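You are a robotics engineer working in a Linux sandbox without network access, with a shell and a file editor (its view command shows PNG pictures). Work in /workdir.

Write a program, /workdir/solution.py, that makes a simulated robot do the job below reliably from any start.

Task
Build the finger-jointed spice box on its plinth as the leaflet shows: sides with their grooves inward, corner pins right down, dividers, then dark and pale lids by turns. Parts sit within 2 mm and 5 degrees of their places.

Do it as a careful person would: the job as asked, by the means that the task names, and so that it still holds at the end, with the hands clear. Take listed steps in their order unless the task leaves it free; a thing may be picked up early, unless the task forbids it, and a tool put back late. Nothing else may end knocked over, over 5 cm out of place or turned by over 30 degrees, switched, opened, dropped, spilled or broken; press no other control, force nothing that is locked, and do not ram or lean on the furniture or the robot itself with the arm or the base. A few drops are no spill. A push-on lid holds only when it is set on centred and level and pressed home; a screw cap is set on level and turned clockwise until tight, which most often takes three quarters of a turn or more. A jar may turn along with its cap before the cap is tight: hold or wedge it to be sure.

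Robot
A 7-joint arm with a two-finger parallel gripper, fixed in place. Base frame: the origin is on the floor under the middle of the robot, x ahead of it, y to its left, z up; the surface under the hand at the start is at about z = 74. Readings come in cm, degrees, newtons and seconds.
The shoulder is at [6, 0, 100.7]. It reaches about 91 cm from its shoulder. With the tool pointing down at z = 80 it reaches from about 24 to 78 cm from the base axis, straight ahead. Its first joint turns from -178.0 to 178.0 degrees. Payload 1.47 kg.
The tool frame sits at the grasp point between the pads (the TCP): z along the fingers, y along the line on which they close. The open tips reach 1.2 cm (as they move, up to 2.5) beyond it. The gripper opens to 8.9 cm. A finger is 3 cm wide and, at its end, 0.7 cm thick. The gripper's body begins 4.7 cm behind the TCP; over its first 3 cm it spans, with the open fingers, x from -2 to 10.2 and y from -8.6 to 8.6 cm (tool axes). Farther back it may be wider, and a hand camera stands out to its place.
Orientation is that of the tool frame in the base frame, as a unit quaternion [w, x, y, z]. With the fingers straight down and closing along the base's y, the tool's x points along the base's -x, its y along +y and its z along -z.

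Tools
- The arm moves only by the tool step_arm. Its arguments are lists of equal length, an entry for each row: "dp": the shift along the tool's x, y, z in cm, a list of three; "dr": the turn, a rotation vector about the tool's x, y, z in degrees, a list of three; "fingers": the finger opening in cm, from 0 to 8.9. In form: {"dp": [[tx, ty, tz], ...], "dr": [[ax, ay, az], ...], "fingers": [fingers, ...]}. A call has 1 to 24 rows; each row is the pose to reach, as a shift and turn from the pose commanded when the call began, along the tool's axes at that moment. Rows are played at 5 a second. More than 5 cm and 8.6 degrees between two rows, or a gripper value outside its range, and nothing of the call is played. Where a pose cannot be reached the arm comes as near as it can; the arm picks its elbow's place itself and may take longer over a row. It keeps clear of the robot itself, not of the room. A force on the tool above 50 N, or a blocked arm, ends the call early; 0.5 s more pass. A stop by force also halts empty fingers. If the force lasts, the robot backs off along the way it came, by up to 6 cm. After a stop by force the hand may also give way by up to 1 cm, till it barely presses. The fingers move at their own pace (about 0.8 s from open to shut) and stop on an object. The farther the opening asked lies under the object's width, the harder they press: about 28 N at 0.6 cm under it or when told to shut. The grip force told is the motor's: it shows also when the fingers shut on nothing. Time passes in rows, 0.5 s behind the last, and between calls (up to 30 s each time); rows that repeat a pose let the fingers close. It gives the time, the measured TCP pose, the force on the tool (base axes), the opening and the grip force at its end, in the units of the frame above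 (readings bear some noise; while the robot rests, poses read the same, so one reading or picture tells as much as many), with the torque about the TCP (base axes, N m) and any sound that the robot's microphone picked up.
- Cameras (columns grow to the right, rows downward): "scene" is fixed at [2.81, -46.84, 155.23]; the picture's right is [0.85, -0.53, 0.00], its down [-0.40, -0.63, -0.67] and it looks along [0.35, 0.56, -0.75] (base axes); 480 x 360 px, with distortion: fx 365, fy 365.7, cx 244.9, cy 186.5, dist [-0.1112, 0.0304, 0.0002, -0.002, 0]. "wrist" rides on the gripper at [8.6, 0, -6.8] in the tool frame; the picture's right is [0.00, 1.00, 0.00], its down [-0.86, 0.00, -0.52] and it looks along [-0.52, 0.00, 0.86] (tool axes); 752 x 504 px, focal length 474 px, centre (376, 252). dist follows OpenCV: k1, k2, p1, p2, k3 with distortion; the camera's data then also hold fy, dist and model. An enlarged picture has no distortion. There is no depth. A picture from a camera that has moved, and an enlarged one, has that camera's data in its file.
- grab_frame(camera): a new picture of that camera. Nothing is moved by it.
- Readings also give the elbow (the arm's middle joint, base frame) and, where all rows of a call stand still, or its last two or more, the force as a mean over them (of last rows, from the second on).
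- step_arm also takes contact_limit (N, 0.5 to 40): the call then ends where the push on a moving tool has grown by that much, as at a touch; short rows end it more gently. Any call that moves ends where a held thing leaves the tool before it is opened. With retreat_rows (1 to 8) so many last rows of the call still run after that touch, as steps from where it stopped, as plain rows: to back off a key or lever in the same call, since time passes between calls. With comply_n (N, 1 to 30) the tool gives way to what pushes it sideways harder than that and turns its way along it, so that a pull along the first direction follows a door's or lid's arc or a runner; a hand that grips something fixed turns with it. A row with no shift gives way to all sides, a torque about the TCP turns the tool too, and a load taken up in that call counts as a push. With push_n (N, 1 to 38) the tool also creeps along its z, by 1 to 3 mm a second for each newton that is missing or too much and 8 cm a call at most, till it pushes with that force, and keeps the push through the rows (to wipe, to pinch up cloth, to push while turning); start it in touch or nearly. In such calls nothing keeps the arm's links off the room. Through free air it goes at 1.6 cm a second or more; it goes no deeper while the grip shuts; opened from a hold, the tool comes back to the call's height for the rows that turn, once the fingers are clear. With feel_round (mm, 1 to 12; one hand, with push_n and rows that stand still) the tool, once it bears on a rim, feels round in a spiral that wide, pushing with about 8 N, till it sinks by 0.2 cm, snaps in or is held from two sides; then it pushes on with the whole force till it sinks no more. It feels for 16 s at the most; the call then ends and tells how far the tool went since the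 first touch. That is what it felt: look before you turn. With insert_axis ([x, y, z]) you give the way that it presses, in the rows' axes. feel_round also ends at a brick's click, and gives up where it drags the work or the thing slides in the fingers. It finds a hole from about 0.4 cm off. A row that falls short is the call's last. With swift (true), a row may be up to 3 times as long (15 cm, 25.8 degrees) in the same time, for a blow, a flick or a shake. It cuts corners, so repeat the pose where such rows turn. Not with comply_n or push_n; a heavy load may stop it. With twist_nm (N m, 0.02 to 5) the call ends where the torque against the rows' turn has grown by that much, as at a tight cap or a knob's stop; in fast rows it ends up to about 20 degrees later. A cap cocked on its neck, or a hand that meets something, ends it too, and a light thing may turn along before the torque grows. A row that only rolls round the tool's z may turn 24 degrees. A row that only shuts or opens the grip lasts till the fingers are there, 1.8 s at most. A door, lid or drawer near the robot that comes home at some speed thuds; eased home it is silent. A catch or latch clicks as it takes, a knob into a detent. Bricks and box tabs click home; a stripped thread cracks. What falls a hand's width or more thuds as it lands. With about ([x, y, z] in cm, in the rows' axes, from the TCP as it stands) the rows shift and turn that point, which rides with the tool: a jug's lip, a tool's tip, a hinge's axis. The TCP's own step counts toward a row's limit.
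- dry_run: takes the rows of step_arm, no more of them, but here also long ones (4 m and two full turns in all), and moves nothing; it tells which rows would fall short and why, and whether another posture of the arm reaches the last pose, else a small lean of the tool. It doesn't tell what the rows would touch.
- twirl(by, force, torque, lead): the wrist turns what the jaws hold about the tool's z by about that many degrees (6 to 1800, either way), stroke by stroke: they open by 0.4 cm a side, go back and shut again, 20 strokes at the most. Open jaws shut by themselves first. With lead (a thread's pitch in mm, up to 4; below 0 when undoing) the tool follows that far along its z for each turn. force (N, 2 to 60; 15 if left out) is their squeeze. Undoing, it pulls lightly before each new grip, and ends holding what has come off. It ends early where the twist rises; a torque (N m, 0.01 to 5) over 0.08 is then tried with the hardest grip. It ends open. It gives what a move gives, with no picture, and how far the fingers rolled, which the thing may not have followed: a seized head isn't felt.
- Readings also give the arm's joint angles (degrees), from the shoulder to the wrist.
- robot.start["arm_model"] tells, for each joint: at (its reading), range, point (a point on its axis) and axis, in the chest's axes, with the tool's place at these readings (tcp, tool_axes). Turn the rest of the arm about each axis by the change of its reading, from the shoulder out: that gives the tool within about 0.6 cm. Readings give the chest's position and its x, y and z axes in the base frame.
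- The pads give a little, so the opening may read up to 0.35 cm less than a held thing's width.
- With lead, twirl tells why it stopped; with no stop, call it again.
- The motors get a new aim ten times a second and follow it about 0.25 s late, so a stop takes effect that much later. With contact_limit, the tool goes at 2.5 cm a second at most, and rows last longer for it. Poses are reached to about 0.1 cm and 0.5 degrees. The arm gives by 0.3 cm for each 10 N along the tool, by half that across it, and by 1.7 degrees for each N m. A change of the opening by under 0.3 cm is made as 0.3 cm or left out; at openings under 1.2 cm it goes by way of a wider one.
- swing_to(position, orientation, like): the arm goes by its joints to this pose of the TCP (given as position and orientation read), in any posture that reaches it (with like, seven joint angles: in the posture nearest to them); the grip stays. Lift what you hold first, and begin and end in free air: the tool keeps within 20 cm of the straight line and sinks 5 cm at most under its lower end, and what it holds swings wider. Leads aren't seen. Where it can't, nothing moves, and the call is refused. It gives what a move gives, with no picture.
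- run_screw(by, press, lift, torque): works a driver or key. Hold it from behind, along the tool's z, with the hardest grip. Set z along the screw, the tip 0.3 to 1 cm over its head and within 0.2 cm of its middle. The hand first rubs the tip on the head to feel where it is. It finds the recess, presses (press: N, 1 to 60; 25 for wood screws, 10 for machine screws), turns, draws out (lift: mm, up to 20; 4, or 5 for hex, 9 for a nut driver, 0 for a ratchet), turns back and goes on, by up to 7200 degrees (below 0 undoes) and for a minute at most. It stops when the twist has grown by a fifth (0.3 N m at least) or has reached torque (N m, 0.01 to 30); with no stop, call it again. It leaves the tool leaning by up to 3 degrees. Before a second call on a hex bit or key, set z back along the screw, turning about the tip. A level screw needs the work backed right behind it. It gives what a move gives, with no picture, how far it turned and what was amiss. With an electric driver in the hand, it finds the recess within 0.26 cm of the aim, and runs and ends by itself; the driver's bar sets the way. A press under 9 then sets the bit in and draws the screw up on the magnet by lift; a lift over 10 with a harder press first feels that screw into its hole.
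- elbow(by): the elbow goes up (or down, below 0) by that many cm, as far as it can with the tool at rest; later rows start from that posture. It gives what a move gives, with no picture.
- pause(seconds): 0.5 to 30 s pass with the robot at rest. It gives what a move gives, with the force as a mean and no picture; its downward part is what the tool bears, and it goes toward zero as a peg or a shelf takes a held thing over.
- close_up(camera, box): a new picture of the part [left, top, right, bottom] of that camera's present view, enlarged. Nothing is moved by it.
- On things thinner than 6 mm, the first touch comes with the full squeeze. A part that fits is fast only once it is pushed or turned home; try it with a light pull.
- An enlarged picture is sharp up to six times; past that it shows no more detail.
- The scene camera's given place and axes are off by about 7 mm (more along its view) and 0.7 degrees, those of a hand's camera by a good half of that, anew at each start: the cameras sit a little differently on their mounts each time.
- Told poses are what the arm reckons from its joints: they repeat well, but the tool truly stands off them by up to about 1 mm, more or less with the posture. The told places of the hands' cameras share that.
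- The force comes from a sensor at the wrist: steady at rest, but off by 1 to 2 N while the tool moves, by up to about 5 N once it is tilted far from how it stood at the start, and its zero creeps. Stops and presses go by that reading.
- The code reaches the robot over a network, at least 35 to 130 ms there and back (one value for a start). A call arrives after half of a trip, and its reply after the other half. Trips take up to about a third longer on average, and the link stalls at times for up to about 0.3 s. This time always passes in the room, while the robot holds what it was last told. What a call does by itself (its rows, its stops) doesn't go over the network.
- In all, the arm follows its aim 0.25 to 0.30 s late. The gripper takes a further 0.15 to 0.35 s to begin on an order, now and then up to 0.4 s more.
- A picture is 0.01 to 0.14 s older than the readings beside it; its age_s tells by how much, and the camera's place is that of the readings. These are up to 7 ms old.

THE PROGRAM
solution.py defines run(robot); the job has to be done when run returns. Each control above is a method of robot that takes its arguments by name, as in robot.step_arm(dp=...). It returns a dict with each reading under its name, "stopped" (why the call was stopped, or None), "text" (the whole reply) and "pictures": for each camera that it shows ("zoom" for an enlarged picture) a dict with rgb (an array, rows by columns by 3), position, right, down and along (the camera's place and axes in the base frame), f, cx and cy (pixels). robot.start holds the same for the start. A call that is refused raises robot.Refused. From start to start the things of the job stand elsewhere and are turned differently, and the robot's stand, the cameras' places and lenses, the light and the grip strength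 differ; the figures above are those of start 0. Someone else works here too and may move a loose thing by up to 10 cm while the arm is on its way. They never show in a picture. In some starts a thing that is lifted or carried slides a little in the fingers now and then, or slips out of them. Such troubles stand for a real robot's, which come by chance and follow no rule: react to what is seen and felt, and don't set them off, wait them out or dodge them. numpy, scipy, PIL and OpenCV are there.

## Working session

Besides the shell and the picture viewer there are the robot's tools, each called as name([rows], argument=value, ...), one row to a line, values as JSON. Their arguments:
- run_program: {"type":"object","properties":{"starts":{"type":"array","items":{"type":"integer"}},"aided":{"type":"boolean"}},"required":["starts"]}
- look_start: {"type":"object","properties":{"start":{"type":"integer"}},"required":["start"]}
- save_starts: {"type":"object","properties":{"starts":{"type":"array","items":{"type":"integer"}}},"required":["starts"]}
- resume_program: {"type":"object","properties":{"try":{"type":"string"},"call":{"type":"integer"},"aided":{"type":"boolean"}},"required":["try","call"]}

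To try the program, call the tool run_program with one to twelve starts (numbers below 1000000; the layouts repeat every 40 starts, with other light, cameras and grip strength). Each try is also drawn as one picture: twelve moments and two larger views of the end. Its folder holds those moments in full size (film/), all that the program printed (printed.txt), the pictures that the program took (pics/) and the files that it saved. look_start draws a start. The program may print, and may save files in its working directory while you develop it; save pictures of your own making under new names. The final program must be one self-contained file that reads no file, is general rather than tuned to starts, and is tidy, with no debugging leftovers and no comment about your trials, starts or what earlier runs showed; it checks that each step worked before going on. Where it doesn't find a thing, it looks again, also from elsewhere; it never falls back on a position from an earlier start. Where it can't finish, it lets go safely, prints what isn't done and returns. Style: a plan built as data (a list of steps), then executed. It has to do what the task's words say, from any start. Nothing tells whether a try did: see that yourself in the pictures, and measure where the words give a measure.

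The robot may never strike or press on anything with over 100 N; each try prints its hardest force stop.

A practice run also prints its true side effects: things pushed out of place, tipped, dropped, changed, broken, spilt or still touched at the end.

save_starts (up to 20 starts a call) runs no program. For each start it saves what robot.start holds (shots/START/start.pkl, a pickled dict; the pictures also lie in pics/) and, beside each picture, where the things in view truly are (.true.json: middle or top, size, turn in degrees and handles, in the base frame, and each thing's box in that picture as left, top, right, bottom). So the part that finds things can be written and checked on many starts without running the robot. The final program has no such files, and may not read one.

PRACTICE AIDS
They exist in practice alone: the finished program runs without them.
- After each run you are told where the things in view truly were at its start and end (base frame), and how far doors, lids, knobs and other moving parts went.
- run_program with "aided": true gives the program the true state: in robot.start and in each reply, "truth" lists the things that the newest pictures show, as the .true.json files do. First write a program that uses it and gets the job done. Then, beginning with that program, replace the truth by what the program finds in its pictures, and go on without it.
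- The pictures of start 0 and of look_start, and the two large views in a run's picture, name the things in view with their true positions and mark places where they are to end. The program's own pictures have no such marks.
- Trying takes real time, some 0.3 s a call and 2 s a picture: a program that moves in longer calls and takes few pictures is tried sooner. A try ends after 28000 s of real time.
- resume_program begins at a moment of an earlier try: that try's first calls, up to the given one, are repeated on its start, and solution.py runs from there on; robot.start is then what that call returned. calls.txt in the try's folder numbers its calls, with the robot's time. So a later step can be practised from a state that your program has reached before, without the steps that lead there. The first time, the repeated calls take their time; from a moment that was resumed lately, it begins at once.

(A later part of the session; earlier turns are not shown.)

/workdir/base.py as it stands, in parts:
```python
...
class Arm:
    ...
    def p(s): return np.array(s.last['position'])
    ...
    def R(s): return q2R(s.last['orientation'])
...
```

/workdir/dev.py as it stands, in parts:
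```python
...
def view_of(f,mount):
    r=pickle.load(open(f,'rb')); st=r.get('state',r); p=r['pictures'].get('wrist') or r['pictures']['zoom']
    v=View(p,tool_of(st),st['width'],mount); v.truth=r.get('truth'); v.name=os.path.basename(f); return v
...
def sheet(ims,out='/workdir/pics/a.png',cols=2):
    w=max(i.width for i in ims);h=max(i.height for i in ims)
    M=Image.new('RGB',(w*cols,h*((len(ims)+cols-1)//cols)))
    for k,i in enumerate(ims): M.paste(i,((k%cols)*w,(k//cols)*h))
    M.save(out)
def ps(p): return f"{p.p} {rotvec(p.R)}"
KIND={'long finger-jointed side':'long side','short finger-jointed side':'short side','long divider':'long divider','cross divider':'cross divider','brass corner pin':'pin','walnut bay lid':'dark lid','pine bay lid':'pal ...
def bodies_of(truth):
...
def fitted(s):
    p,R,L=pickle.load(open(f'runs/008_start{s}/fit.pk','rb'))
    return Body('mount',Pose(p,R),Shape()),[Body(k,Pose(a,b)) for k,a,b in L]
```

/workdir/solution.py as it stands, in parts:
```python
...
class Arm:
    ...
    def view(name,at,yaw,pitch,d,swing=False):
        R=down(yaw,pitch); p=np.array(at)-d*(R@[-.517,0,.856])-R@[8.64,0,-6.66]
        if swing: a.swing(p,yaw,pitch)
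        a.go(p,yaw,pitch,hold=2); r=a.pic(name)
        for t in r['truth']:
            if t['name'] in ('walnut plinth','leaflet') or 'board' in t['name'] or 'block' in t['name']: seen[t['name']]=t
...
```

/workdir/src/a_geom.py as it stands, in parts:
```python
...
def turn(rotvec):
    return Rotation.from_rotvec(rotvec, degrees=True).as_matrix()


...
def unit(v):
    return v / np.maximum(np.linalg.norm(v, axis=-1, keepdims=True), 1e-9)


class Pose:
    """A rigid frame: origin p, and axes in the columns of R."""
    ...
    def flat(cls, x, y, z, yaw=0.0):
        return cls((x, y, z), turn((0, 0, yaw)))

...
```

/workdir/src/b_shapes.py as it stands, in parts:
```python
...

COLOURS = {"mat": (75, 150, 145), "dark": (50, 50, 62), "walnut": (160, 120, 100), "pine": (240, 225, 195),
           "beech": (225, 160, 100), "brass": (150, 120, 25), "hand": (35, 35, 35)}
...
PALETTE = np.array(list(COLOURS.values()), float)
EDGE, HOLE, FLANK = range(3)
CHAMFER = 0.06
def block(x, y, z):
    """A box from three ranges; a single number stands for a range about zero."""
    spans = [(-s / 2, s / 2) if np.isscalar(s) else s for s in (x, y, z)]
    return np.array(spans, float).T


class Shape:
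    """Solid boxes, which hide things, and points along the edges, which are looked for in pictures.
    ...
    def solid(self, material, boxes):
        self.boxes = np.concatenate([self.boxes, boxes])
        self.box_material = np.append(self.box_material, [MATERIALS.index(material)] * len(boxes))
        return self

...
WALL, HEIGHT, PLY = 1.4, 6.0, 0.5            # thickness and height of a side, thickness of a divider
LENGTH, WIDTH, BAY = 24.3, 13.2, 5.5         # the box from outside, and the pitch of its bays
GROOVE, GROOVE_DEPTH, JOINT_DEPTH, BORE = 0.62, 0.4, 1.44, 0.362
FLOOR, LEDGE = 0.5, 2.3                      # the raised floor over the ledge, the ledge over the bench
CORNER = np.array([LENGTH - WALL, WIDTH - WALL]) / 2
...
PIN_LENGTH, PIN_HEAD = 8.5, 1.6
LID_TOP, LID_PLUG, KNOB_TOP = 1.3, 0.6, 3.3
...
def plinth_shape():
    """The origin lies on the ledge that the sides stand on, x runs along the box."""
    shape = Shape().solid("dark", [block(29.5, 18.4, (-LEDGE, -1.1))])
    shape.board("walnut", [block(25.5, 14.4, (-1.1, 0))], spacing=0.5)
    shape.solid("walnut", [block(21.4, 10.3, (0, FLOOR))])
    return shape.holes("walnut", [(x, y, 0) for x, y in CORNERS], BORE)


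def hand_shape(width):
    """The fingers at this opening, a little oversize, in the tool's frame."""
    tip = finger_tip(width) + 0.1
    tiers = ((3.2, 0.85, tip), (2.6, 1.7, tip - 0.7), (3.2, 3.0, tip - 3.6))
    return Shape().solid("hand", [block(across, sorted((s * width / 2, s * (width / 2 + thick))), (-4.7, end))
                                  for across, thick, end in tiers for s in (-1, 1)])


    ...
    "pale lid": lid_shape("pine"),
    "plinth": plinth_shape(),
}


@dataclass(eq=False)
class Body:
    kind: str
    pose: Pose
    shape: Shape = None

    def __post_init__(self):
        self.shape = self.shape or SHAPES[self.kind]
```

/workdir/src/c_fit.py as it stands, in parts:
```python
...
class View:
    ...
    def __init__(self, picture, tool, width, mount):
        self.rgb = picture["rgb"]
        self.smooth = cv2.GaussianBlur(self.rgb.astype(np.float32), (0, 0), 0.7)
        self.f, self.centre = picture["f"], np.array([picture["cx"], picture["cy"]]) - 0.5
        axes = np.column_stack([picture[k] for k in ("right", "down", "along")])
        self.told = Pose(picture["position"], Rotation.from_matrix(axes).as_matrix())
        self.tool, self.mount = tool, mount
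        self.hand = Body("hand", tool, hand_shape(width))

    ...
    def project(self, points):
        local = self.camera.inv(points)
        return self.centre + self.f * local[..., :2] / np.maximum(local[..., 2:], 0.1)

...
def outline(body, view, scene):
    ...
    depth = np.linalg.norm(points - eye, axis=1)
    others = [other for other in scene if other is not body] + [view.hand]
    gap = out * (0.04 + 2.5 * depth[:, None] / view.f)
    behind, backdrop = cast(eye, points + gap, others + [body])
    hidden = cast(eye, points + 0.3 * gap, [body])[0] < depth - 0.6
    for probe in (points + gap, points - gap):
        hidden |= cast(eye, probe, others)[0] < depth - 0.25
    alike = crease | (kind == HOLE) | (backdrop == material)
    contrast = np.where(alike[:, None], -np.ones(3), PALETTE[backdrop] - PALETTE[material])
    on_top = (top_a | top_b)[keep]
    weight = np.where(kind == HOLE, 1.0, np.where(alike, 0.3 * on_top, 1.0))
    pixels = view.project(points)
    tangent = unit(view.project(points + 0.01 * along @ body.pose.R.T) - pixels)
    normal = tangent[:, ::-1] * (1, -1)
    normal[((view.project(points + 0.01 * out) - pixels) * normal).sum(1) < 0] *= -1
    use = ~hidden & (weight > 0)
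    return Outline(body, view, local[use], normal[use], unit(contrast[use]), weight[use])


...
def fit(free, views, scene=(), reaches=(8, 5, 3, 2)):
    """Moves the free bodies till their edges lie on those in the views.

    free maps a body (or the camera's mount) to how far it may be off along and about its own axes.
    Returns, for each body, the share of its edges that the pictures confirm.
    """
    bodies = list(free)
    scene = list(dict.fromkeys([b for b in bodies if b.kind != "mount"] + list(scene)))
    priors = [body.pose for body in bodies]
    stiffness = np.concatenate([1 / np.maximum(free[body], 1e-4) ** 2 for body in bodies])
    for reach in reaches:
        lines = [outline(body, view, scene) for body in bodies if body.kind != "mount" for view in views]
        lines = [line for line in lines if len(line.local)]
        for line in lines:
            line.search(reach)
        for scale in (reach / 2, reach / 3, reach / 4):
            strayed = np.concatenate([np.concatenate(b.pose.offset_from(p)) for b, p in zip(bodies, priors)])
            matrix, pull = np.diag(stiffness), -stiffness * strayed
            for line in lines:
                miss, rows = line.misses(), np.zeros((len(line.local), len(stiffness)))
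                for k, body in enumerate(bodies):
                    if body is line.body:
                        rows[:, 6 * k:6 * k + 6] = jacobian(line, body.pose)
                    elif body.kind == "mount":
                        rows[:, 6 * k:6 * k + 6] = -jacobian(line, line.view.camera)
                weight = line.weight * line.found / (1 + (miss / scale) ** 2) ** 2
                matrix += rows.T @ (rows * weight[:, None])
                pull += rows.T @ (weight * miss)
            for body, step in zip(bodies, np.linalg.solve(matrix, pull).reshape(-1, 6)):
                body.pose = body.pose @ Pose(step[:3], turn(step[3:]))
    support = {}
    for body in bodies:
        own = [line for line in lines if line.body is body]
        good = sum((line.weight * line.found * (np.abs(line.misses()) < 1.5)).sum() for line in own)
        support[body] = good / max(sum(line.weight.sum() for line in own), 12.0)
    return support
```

View /workdir/pics/a.png

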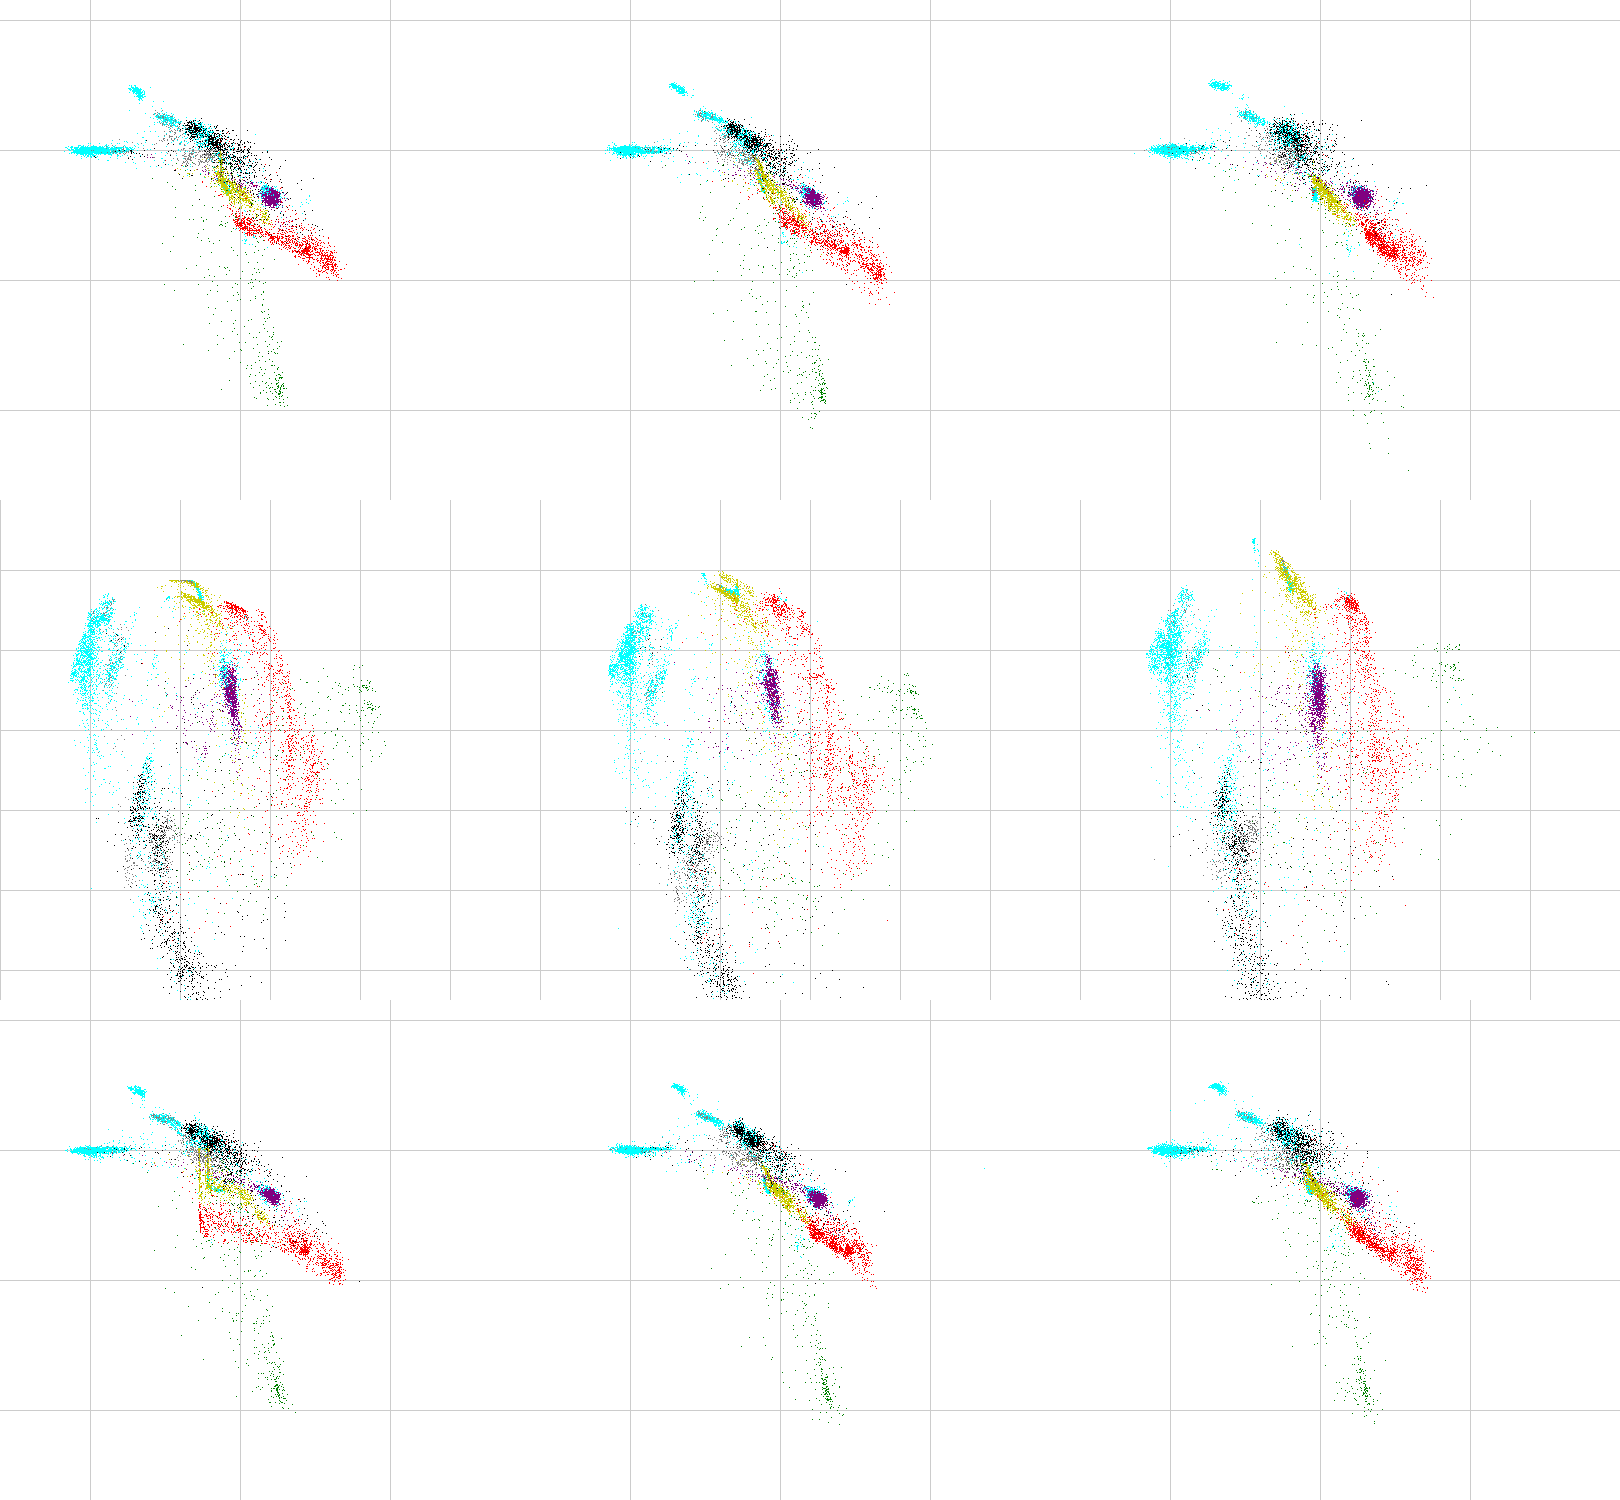

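```bash
cd /workdir && python3 - <<'E'
import re
s=open('src/b_shapes.py').read()
a=s.index('COLOURS ='); b=s.index('EDGE, HOLE')
s=s[:a]+'''COLOURS = {                                  # lit from above, and in shade
    "mat": ((90, 140, 140), (52, 82, 82)),
    "dark": ((42, 43, 46), (18, 16, 14)),
    "walnut": ((131, 106, 87), (95, 76, 62)),
    "pine": ((221, 198, 162), (150, 125, 96)),
    "beech": ((240, 185, 130), (105, 72, 44)),
    "brass": ((131, 107, 39), (60, 50, 20)),
    "paper": ((240, 236, 236), (180, 176, 176)),
    "blue": ((106, 140, 182), (72, 87, 100)),
}
MATERIALS = list(COLOURS)
PALETTE = np.array(list(COLOURS.values()), float)
'''+s[b:]
s=s.replace('solid("hand"','solid("dark"')
s=s.replace('FLOOR, LEDGE = 0.5, 2.3 ','FLOOR, LEDGE = 0.5, 2.25')
s=s.replace('''    "plinth": plinth_shape(),
''','''    "plinth": plinth_shape(),
    "rack": Shape().solid("dark", [block(27.0, 6.0, (-0.4, 1.4))]),
    "pin block": Shape().solid("dark", [block(4.0, 4.0, (-0.6, 3.0))]),
''')
s=s.replace('''    shape: Shape = None

''','''    shape: Shape = None
    riders: list = field(default_factory=list)      # the bodies that stand on it

''')
s+='''
    def put(self, pose):
        for rider in self.riders:
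            rider.pose = pose @ self.pose.inv @ rider.pose
        self.pose = pose
'''
open('src/b_shapes.py','w').write(s)

s=open('src/c_fit.py').read()
s=s.replace('''    contrast = np.where(alike[:, None], -np.ones(3), PALETTE[backdrop] - PALETTE[material])
    on_top = (top_a | top_b)[keep]
''','''    on_top = (top_a | top_b)[keep] & (kind != FLANK)
    contrast = np.where(alike[:, None], -np.ones(3), PALETTE[backdrop, 0] - PALETTE[material, 1 - on_top])
''')
s=s.replace('''    scene = list(dict.fromkeys([b for b in bodies if b.kind != "mount"] + list(scene)))
''','''    shown = list(dict.fromkeys(b for body in bodies for b in [body] + body.riders if b.kind != "mount"))
    scene = list(dict.fromkeys(shown + list(scene)))
''')
s=s.replace('''for body in bodies if body.kind != "mount" for view in views]''','''for body in shown for view in views]''')
s=s.replace('''                    if body is line.body:''','''                    if line.body is body or line.body in body.riders:''')
s=s.replace('''                body.pose = body.pose @ Pose(step[:3], turn(step[3:]))''','''                body.put(body.pose @ Pose(step[:3], turn(step[3:])))''')
s=s.replace('''    support = {}
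    for body in bodies:''','''    support = {}
    for body in shown:''')
open('src/c_fit.py','w').write(s)
E
cat > src/d_find.py <<'E'


# ---------------------------------------------------------------- finding things from scratch

CELL, MAP_CELLS = 0.25, 340


def materials_in(view):
    """Labels each pixel with the material nearest in colour, taking the mat as the white balance."""
    colour = view.smooth + 8.0
    red, green, blue = np.moveaxis(colour, -1, 0)
    teal = (green > 1.25 * red) & (blue < 1.15 * green) & (green > 50)
    if teal.mean() < 0.03:
        return np.full(teal.shape, -1)
    expected = np.minimum((PALETTE + 8.0) * np.median(colour[teal], 0) / (PALETTE[0, 0] + 8.0), 260.0)
    weights = np.array([[1, -1, 0], [0, -1, 1], [0, 0.22, 0]], np.float32).T
    features, samples = np.log(colour) @ weights, np.log(expected.reshape(-1, 3)) @ weights
    return (np.square(samples).sum(1) - 2 * features @ samples.T).argmin(-1) // 2


def spot(view, z, patches, turns, count):
    """The best places on the level z for a pattern of (material, length, width, weight, y) patches."""
    if view.materials is None:
        view.materials = materials_in(view)
    camera = view.camera
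    middle = camera.p + camera.R[:, 2] * (z - camera.p[2]) / min(camera.R[2, 2], -0.5)
    ticks = (np.arange(MAP_CELLS) - MAP_CELLS // 2) * CELL
    grid = middle * (1, 1, 0) + np.stack(np.broadcast_arrays(ticks, ticks[:, None], z), -1)
    pixels = np.clip(view.project(grid), -9, 9999).astype(np.float32)
    maps = {material: cv2.remap((view.materials == MATERIALS.index(material)).astype(np.float32),
                                pixels, None, cv2.INTER_LINEAR) for material, *_ in patches}
    half = math.ceil(max(math.hypot(p[1], p[2] + 2 * abs(p[4])) for p in patches) / 2 / CELL) + 1
    span = np.arange(-half, half + 1) * CELL
    scores = np.zeros((len(turns), MAP_CELLS, MAP_CELLS), np.float32)
    for score, yaw in zip(scores, np.radians(turns)):
        u = span * math.cos(yaw) + span[:, None] * math.sin(yaw)
        v = span[:, None] * math.cos(yaw) - span * math.sin(yaw)
        for name, seen in maps.items():
            kernel = np.zeros(u.shape, np.float32)
            for material, length, width, weight, y in patches:
                if material == name:
                    inside = np.clip(0.5 + np.minimum(length / 2 - np.abs(u), width / 2 - np.abs(v - y)) / CELL, 0, 1)
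                    kernel += weight * inside / inside.sum()
            score += cv2.filter2D(seen, -1, kernel, borderType=cv2.BORDER_CONSTANT)
    best = scores.max(0)
    rows, columns = np.nonzero((best == ndimage.maximum_filter(best, 9)) & (best > 0.35))
    order = np.argsort(-best[rows, columns])[:count]
    return [Pose.flat(*grid[r, c], turns[scores[:, r, c].argmax()]) for r, c in zip(rows[order], columns[order])]


def face(material, length, width, rim=1.5):
    """The pattern of a rectangle of one material that ends where it should."""
    share = length * width / ((length + 2 * rim) * (width + 2 * rim))
    return [(material, length, width, 1 / (1 - share), 0), (material, length + 2 * rim, width + 2 * rim, -1 / (1 - share), 0)]


@dataclass
class Look:
    """One way in which a thing shows from above."""
    patches: list
    top: float              # the height of the pattern over the bench
    below: Pose             # the thing's frame, from the middle of the pattern
    turn_step: float
    stand: str = None       # what it stands in


def upright(material, length, width, height, foot, turn_step, stand=None):
    return Look(face(material, length, width), foot + height, Pose((0, 0, -height)), turn_step, stand)


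LOOKS = {
    "plinth": [upright("walnut", 25.5, 14.4, 0.0, LEDGE, 3)],
    "long side": [upright("pine", LENGTH, WALL, HEIGHT, 0.4, 2, "rack")],
    "short side": [upright("pine", 12.4, WALL, HEIGHT, 0.4, 3, "rack")],
    "long divider": [upright("beech", 22.1, PLY, 4.7, 0.4, 1.5, "rack")],
    "cross divider": [upright("beech", 11.0, PLY, 5.5, 0.4, 3, "rack")],
    "pin": [upright("brass", 1.0, 1.0, PIN_LENGTH, 0.6, 180, "pin block")],
    "dark lid": [upright("walnut", 10.8, 5.4, LID_TOP, 0.0, 4)],
    "pale lid": [upright("pine", 10.8, 5.4, LID_TOP, 0.0, 4)],
}


def sightings(kind, view, bench, count):
    """Every thing of this kind that the view shows, best first, each with how well its edges fit."""
    found = []
    for look in LOOKS[kind]:
        for pose in spot(view, bench + look.top, look.patches, np.arange(0, 180, look.turn_step), count + 3):
            tries = []
            for aside in (0.0, -0.6, 0.6):
                body = Body(kind, pose @ Pose((0, aside, 0)) @ look.below)
                stand = [Body(look.stand, body.pose)] if look.stand else []
                tries.append((fit({body: (1, 1, 0.4, 0, 0, 3)}, [view], stand, (9, 5, 3, 2))[body], body))
            found.append(max(tries, key=lambda t: t[0]))
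    return sorted(found, key=lambda t: -t[0])
E
sed -i 's/        self.hand = Body("hand", tool, hand_shape(width))/&\n        self.materials = None/' src/c_fit.py
cat > t4.py <<'E'
from dev import *
import time
ims=[]
for s in map(int,sys.argv[1:]):
    mount,B=fitted(s)
    for n,kinds in (('mid',['plinth','long side']),('rack',['long side','short side','long divider']),('right',['cross divider','pin','dark lid','pale lid'])):
        v=view_of(f'runs/008_start{s}/{n}.pkl',mount)
        for k in kinds:
            t=time.time(); F=sightings(k,v,74,{'pin':4,'cross divider':3}.get(k,2))
            out=[]
            for sup,b in F:
                d=min([np.linalg.norm(b.pose.p-o.pose.p) for o in B if o.kind==k] or [b.pose.p[2]])
                out.append(f'{sup:.2f}/{d:.2f}')
            print(s,n,k,round(time.time()-t,1),*out)
        ims.append(Image.fromarray(np.vstack([PALETTE[:,0],[[255,0,255]]])[v.materials].astype(np.uint8)).resize((564,378)))
sheet(ims,cols=3)
E
python3 t4.py 2 11 15 16
```

```text
2 mid plinth 1.2 1.00/76.29 0.46/74.66 0.42/75.50 0.35/76.14 0.33/77.31
2 mid long side 1.5 0.73/3.64 0.55/5.46 0.54/2.28 0.52/3.72 0.17/39.33
2 rack long side 1.6 0.98/0.05 0.91/0.01 0.17/15.17 0.08/26.09 0.04/25.62
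2 rack short side 1.4 0.93/0.16 0.76/8.16 0.66/12.86 0.19/23.76 0.15/31.44
2 rack long divider 1.3 0.97/0.02
2 right cross divider 1.4 0.99/0.24 0.99/0.09 0.98/0.04 0.63/25.68 0.49/32.00 0.42/30.47
2 right pin 0.2 0.99/0.14 0.97/0.18 0.94/0.09 0.93/0.18
2 right dark lid 0.7 0.72/0.77 0.67/0.83 0.51/19.69 0.35/20.91 0.17/34.46
2 right pale lid 0.7 0.98/0.29 0.97/0.12 0.28/27.09
11 mid plinth 1.1 1.00/76.32 0.54/74.69 0.49/75.56 0.49/75.57 0.31/77.03
11 mid long side 0.9 0.82/1.98 0.72/5.57
11 rack long side 1.3 0.99/0.05 0.94/0.01 0.27/14.06 0.10/26.58 0.02/25.37
11 rack short side 1.1 0.61/12.89 0.45/11.82 0.21/29.87 0.21/30.18 0.21/29.88
11 rack long divider 1.0 0.96/0.02
11 right cross divider 1.0 1.00/0.08 1.00/0.22 0.99/0.17 0.73/34.59 0.68/29.11 0.56/38.43
11 right pin 0.2 0.94/0.04 0.92/0.09 0.91/0.12 0.89/0.15
11 right dark lid 0.9 0.85/1.32 0.62/0.62 0.61/27.63 0.58/34.00 0.44/37.63
11 right pale lid 0.7 0.98/0.03 0.97/0.11 0.39/28.42
15 mid plinth 0.9 1.00/76.26 0.53/74.53 0.52/74.54 0.50/75.55 0.30/76.85
15 mid long side 1.0 0.79/1.84 0.70/3.88 0.69/6.82 0.64/3.71 0.50/7.53
15 rack long side 1.2 1.00/0.02 0.93/0.00 0.21/14.30 0.21/25.75 0.07/26.16
15 rack short side 1.0 0.98/0.01 0.67/7.63 0.59/6.05 0.44/12.50 0.42/10.88
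15 rack long divider 1.1 0.94/0.03
15 right cross divider 1.0 1.00/0.12 1.00/0.07 1.00/0.08 0.71/32.58 0.66/27.15 0.56/35.39
15 right pin 0.2 0.96/0.15 0.94/4.81 0.93/0.08 0.88/0.23
15 right dark lid 0.7 0.90/0.83 0.81/0.26 0.46/16.63 0.38/19.68 0.33/32.03
15 right pale lid 0.9 0.97/0.16 0.68/0.21 0.43/3.84 0.41/2.97 0.39/29.78
16 mid plinth 1.1 1.00/76.32 0.46/74.88 0.39/74.96 0.39/74.96 0.31/76.03
16 mid long side 0.9 0.62/5.20 0.55/2.91 0.45/7.85
16 rack long side 1.1 0.89/0.03 0.88/0.30 0.64/2.40 0.61/5.70 0.02/23.93
16 rack short side 1.0 0.72/8.16 0.65/12.88 0.42/12.31 0.41/11.73 0.13/30.87
16 rack long divider 0.8 0.99/0.03
16 right cross divider 0.9 1.00/0.09 0.98/0.14 0.98/0.03 0.61/33.90
16 right pin 0.1 0.95/0.13 0.91/0.08 0.84/0.20 0.84/0.10
16 right dark lid 0.7 0.64/0.66 0.60/0.39 0.50/28.23 0.47/25.77 0.38/32.04
16 right pale lid 0.6 0.95/0.28 0.44/29.72
```

View /workdir/pics/a.png

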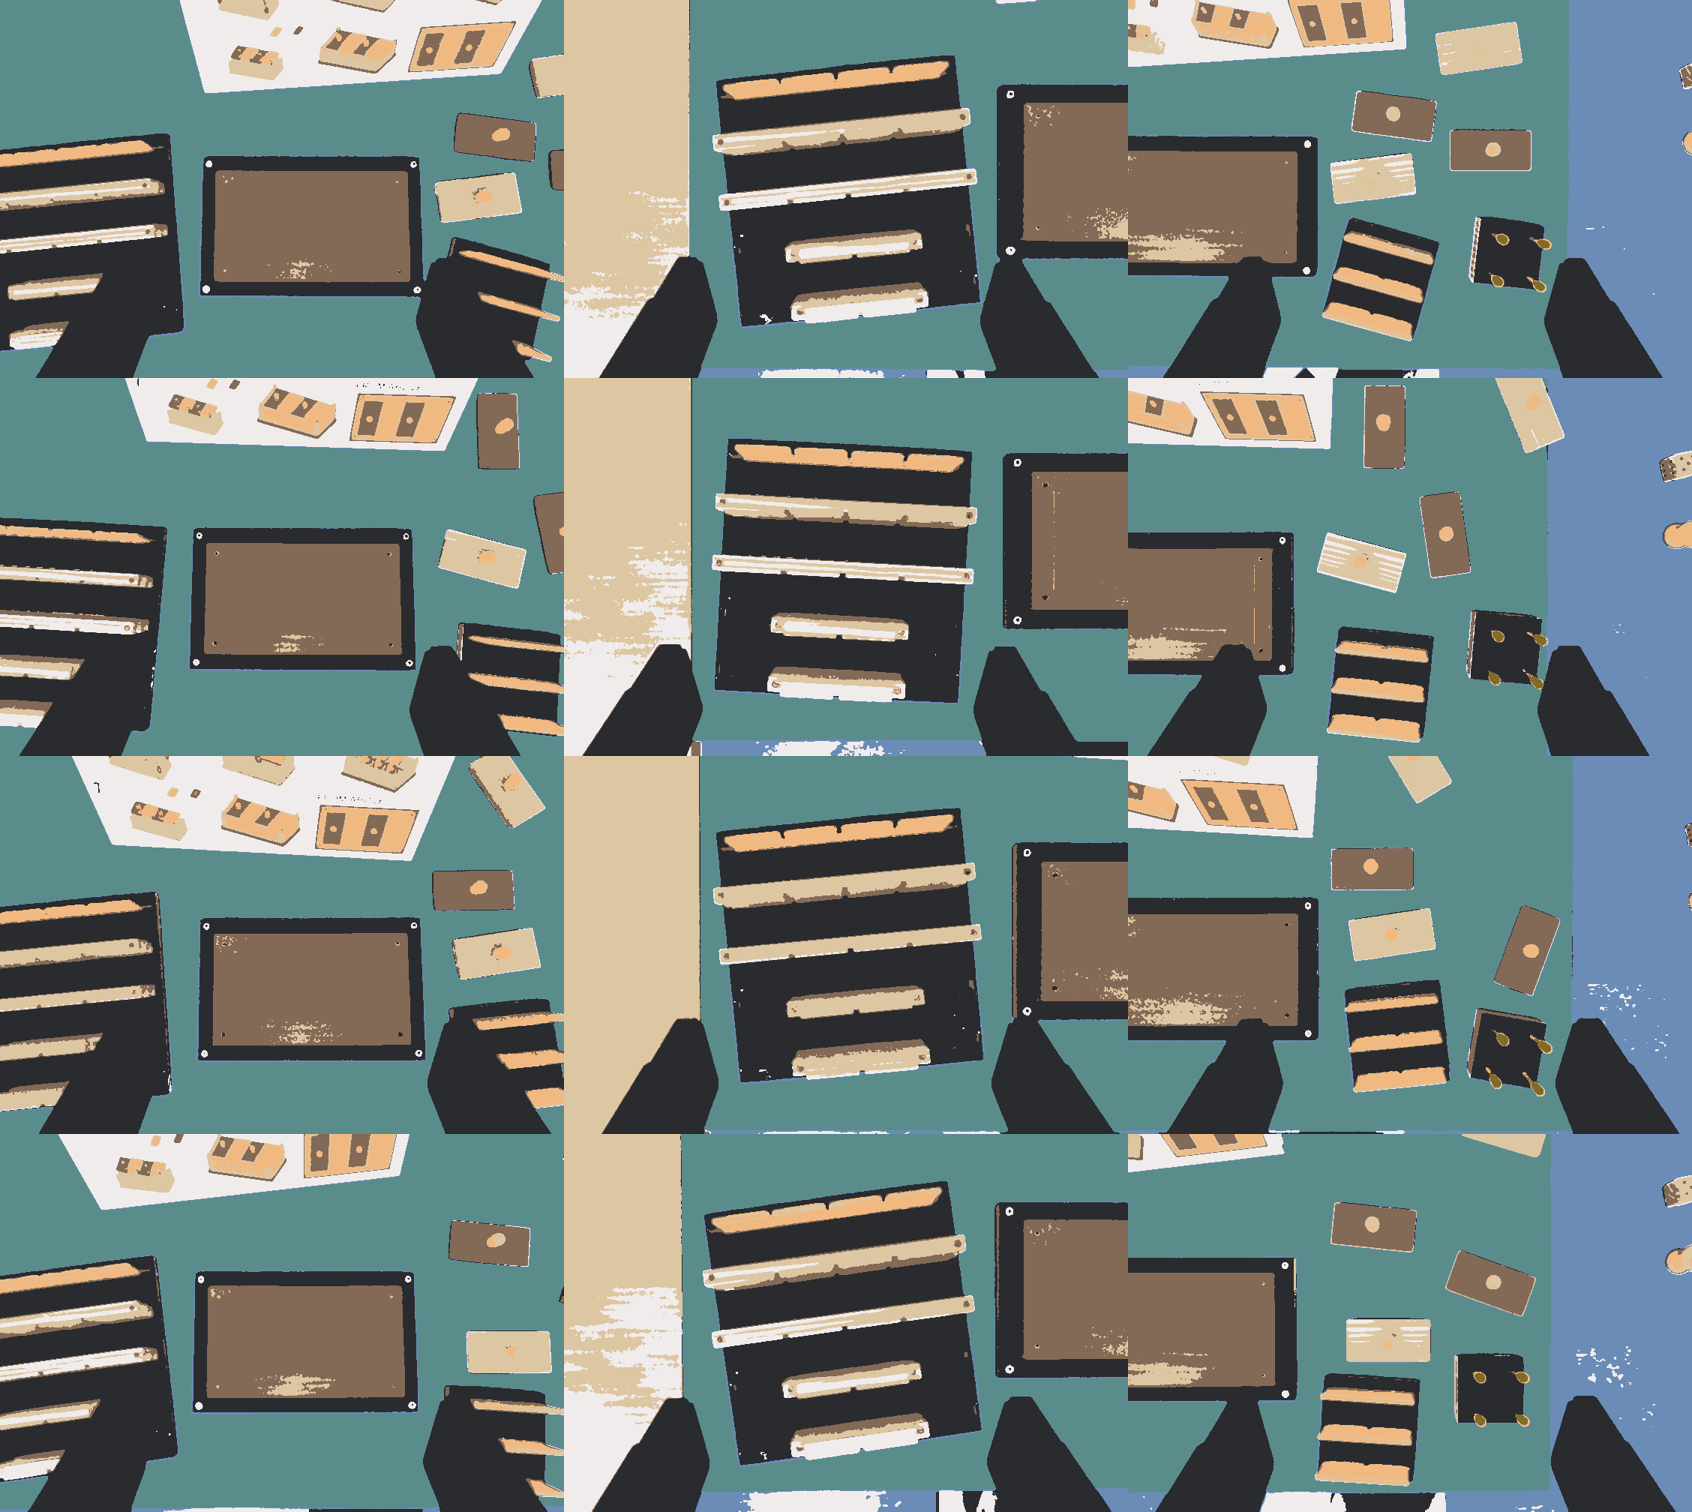

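```bash
cd /workdir && python3 - <<'E'
s=open('src/b_shapes.py').read()
a=s.index('COLOURS ='); b=s.index('MATERIALS =')
s=s[:a]+'''COLOURS = {                                  # lit from above, in shade, and with glare
    "mat": ((90, 140, 140), (52, 82, 82), (130, 180, 180)),
    "dark": ((42, 43, 46), (18, 16, 14), (66, 68, 78)),
    "walnut": ((131, 106, 87), (95, 76, 62), (160, 132, 111)),
    "pine": ((221, 198, 162), (150, 125, 96), (240, 236, 230)),
    "beech": ((240, 185, 130), (105, 72, 44), (170, 122, 80)),
    "brass": ((131, 107, 39), (60, 50, 20), (170, 140, 60)),
    "blue": ((106, 140, 182), (72, 87, 100), (150, 175, 205)),
}
'''+s[b:]
s=s.replace('''    "rack": Shape''','''    "leaflet": leaflet_shape(),
    "rack": Shape''')
s=s.replace('''def hand_shape''','''def leaflet_shape():
    """The room that the leaning leaflet takes up; the origin is the middle of its foot edge."""
    steps = np.arange(0, 27, 3.0)
    return Shape().solid("pine", [block(43.0, (-20.0, -z / 2), (z, z + 3)) for z in steps])


def hand_shape''')
open('src/b_shapes.py','w').write(s)
s=open('src/c_fit.py').read()
s=s.replace('''    contrast = np.where(alike[:, None], -np.ones(3), PALETTE[backdrop, 0] - PALETTE[material, 1 - on_top])
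''','''    contrast, shadow = PALETTE[backdrop, 0] - PALETTE[material, 1 - on_top], unit(PALETTE[backdrop, 0])
    contrast -= shadow * np.maximum((contrast * shadow).sum(1, keepdims=True), 0) * (backdrop == 0)[:, None]
    contrast[alike] = -1
''')
open('src/c_fit.py','w').write(s)
s=open('src/d_find.py').read()
s=s.replace('.argmin(-1) // 2','.argmin(-1) // PALETTE.shape[1]')
s=s.replace('(1, 1, 0.4, 0, 0, 3)','(1, 1, 0.1, 0, 0, 3)')
open('src/d_find.py','w').write(s)
E
python3 t4.py 2 11 15 16 23 30 | grep -v 'mid long'
```

```text
2 mid plinth 1.2 1.00/76.28 0.41/76.24 0.41/76.22 0.40/76.26 0.25/76.27
2 rack long side 1.7 0.98/0.04 0.92/0.01 0.17/15.13 0.11/25.52 0.06/26.99
2 rack short side 1.4 0.97/0.02 0.76/8.25 0.75/8.27 0.59/5.87 0.58/5.82
2 rack long divider 1.2 0.97/0.02
2 right cross divider 1.5 0.99/0.03 0.98/0.01 0.98/0.06 0.62/25.65 0.48/31.96 0.38/30.45
2 right pin 0.2 0.99/0.03 0.96/0.10 0.95/0.06 0.89/0.15
2 right dark lid 1.1 0.99/0.04 0.95/0.07 0.42/21.30 0.30/34.51 0.19/36.21
2 right pale lid 1.1 0.97/0.04 0.95/0.04 0.42/33.69 0.33/23.83 0.21/33.96
11 mid plinth 1.3 1.00/76.31 0.47/76.26 0.46/76.26 0.37/76.30 0.32/76.23
11 rack long side 1.8 0.99/0.04 0.94/0.01 0.14/15.15 0.08/26.14 0.02/26.09
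11 rack short side 1.5 0.99/0.00 0.66/7.67 0.64/7.66 0.60/5.83 0.59/5.83
11 rack long divider 1.3 0.96/0.01
11 right cross divider 1.3 1.00/0.02 1.00/0.03 0.99/0.03 0.69/34.62 0.68/29.10 0.61/29.20
11 right pin 0.2 0.93/0.04 0.92/0.07 0.86/0.11 0.84/0.16
11 right dark lid 0.8 0.98/0.04 0.84/0.11 0.57/28.11 0.49/34.37 0.36/38.93
11 right pale lid 0.7 0.98/0.06 0.96/0.02 0.41/20.81 0.40/20.50 0.38/20.20
15 mid plinth 0.8 1.00/76.26 0.47/76.26 0.46/76.27 0.31/76.25 0.27/76.27
15 rack long side 1.2 1.00/0.02 0.93/0.00 0.21/14.19 0.20/25.82 0.08/26.38
15 rack short side 0.9 0.98/0.01 0.76/8.26 0.67/7.67 0.64/12.95 0.63/6.34
15 rack long divider 0.9 0.95/0.02
15 right cross divider 1.0 1.00/0.03 1.00/0.02 1.00/0.03 0.72/32.64 0.64/27.09 0.56/35.44
15 right pin 0.2 0.94/4.73 0.86/0.14 0.82/0.04 0.82/0.06
15 right dark lid 0.8 1.00/0.03 0.64/0.04 0.47/17.21 0.42/20.01 0.31/31.62
15 right pale lid 0.7 0.97/0.05 0.96/0.07 0.47/16.58 0.44/18.36 0.23/32.54
16 mid plinth 0.8 1.00/76.31 0.39/76.25 0.38/76.27 0.22/76.22 0.20/76.24
16 rack long side 1.3 0.90/0.02 0.90/0.15 0.51/3.69 0.47/5.15 0.13/14.81
16 rack short side 0.9 0.95/0.01 0.68/8.28 0.68/7.70 0.56/7.27 0.47/12.67
16 rack long divider 0.8 0.99/0.02
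16 right cross divider 1.0 1.00/0.01 0.98/0.01 0.98/0.05 0.59/34.01
16 right pin 0.1 0.97/0.07 0.86/0.09 0.80/0.11 0.77/0.12
16 right dark lid 0.7 0.86/0.04 0.86/0.08 0.54/27.91 0.40/26.08 0.27/31.43
16 right pale lid 0.7 0.95/0.10 0.47/38.88 0.34/3.83 0.34/3.83 0.32/3.82
23 mid plinth 0.8 1.00/76.27 0.41/76.25 0.41/76.25 0.41/76.25 0.33/76.24
23 rack long side 1.0 0.98/0.03 0.93/0.02 0.19/14.26 0.16/26.71 0.01/24.83
23 rack short side 0.9 0.97/0.01 0.74/8.26 0.64/6.57 0.60/7.67 0.58/6.00
23 rack long divider 0.9 0.98/0.00
23 right cross divider 1.0 0.99/0.02 0.97/0.01 0.97/0.03 0.66/25.15 0.50/33.34
23 right pin 0.2 0.93/0.04 0.91/0.07 0.89/0.06 0.84/0.04
23 right dark lid 0.7 1.00/0.09 0.83/0.04 0.40/24.39 0.36/20.58 0.28/31.94
23 right pale lid 0.8 0.97/0.03 0.93/0.08 0.45/32.89 0.40/23.74 0.37/3.82
30 mid plinth 0.8 1.00/76.27 0.40/76.26 0.40/76.25 0.28/76.24 0.24/76.23
30 rack long side 1.4 0.95/0.03 0.93/0.02 0.15/15.95 0.04/26.78 0.02/25.28
30 rack short side 1.1 0.97/0.02 0.73/8.28 0.73/8.28 0.64/12.90 0.63/7.70
30 rack long divider 0.9 0.94/0.03
30 right cross divider 1.0 1.00/0.02 0.99/0.02 0.98/0.02 0.63/29.76 0.28/32.83
30 right pin 0.1 0.80/0.01 0.65/0.07 0.49/0.11 0.41/0.02
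30 right dark lid 0.8 0.98/0.05 0.86/0.02 0.49/21.13 0.47/30.47 0.24/33.77
30 right pale lid 0.7 0.97/0.04 0.92/0.03 0.47/32.21 0.46/3.84 0.38/3.81
```

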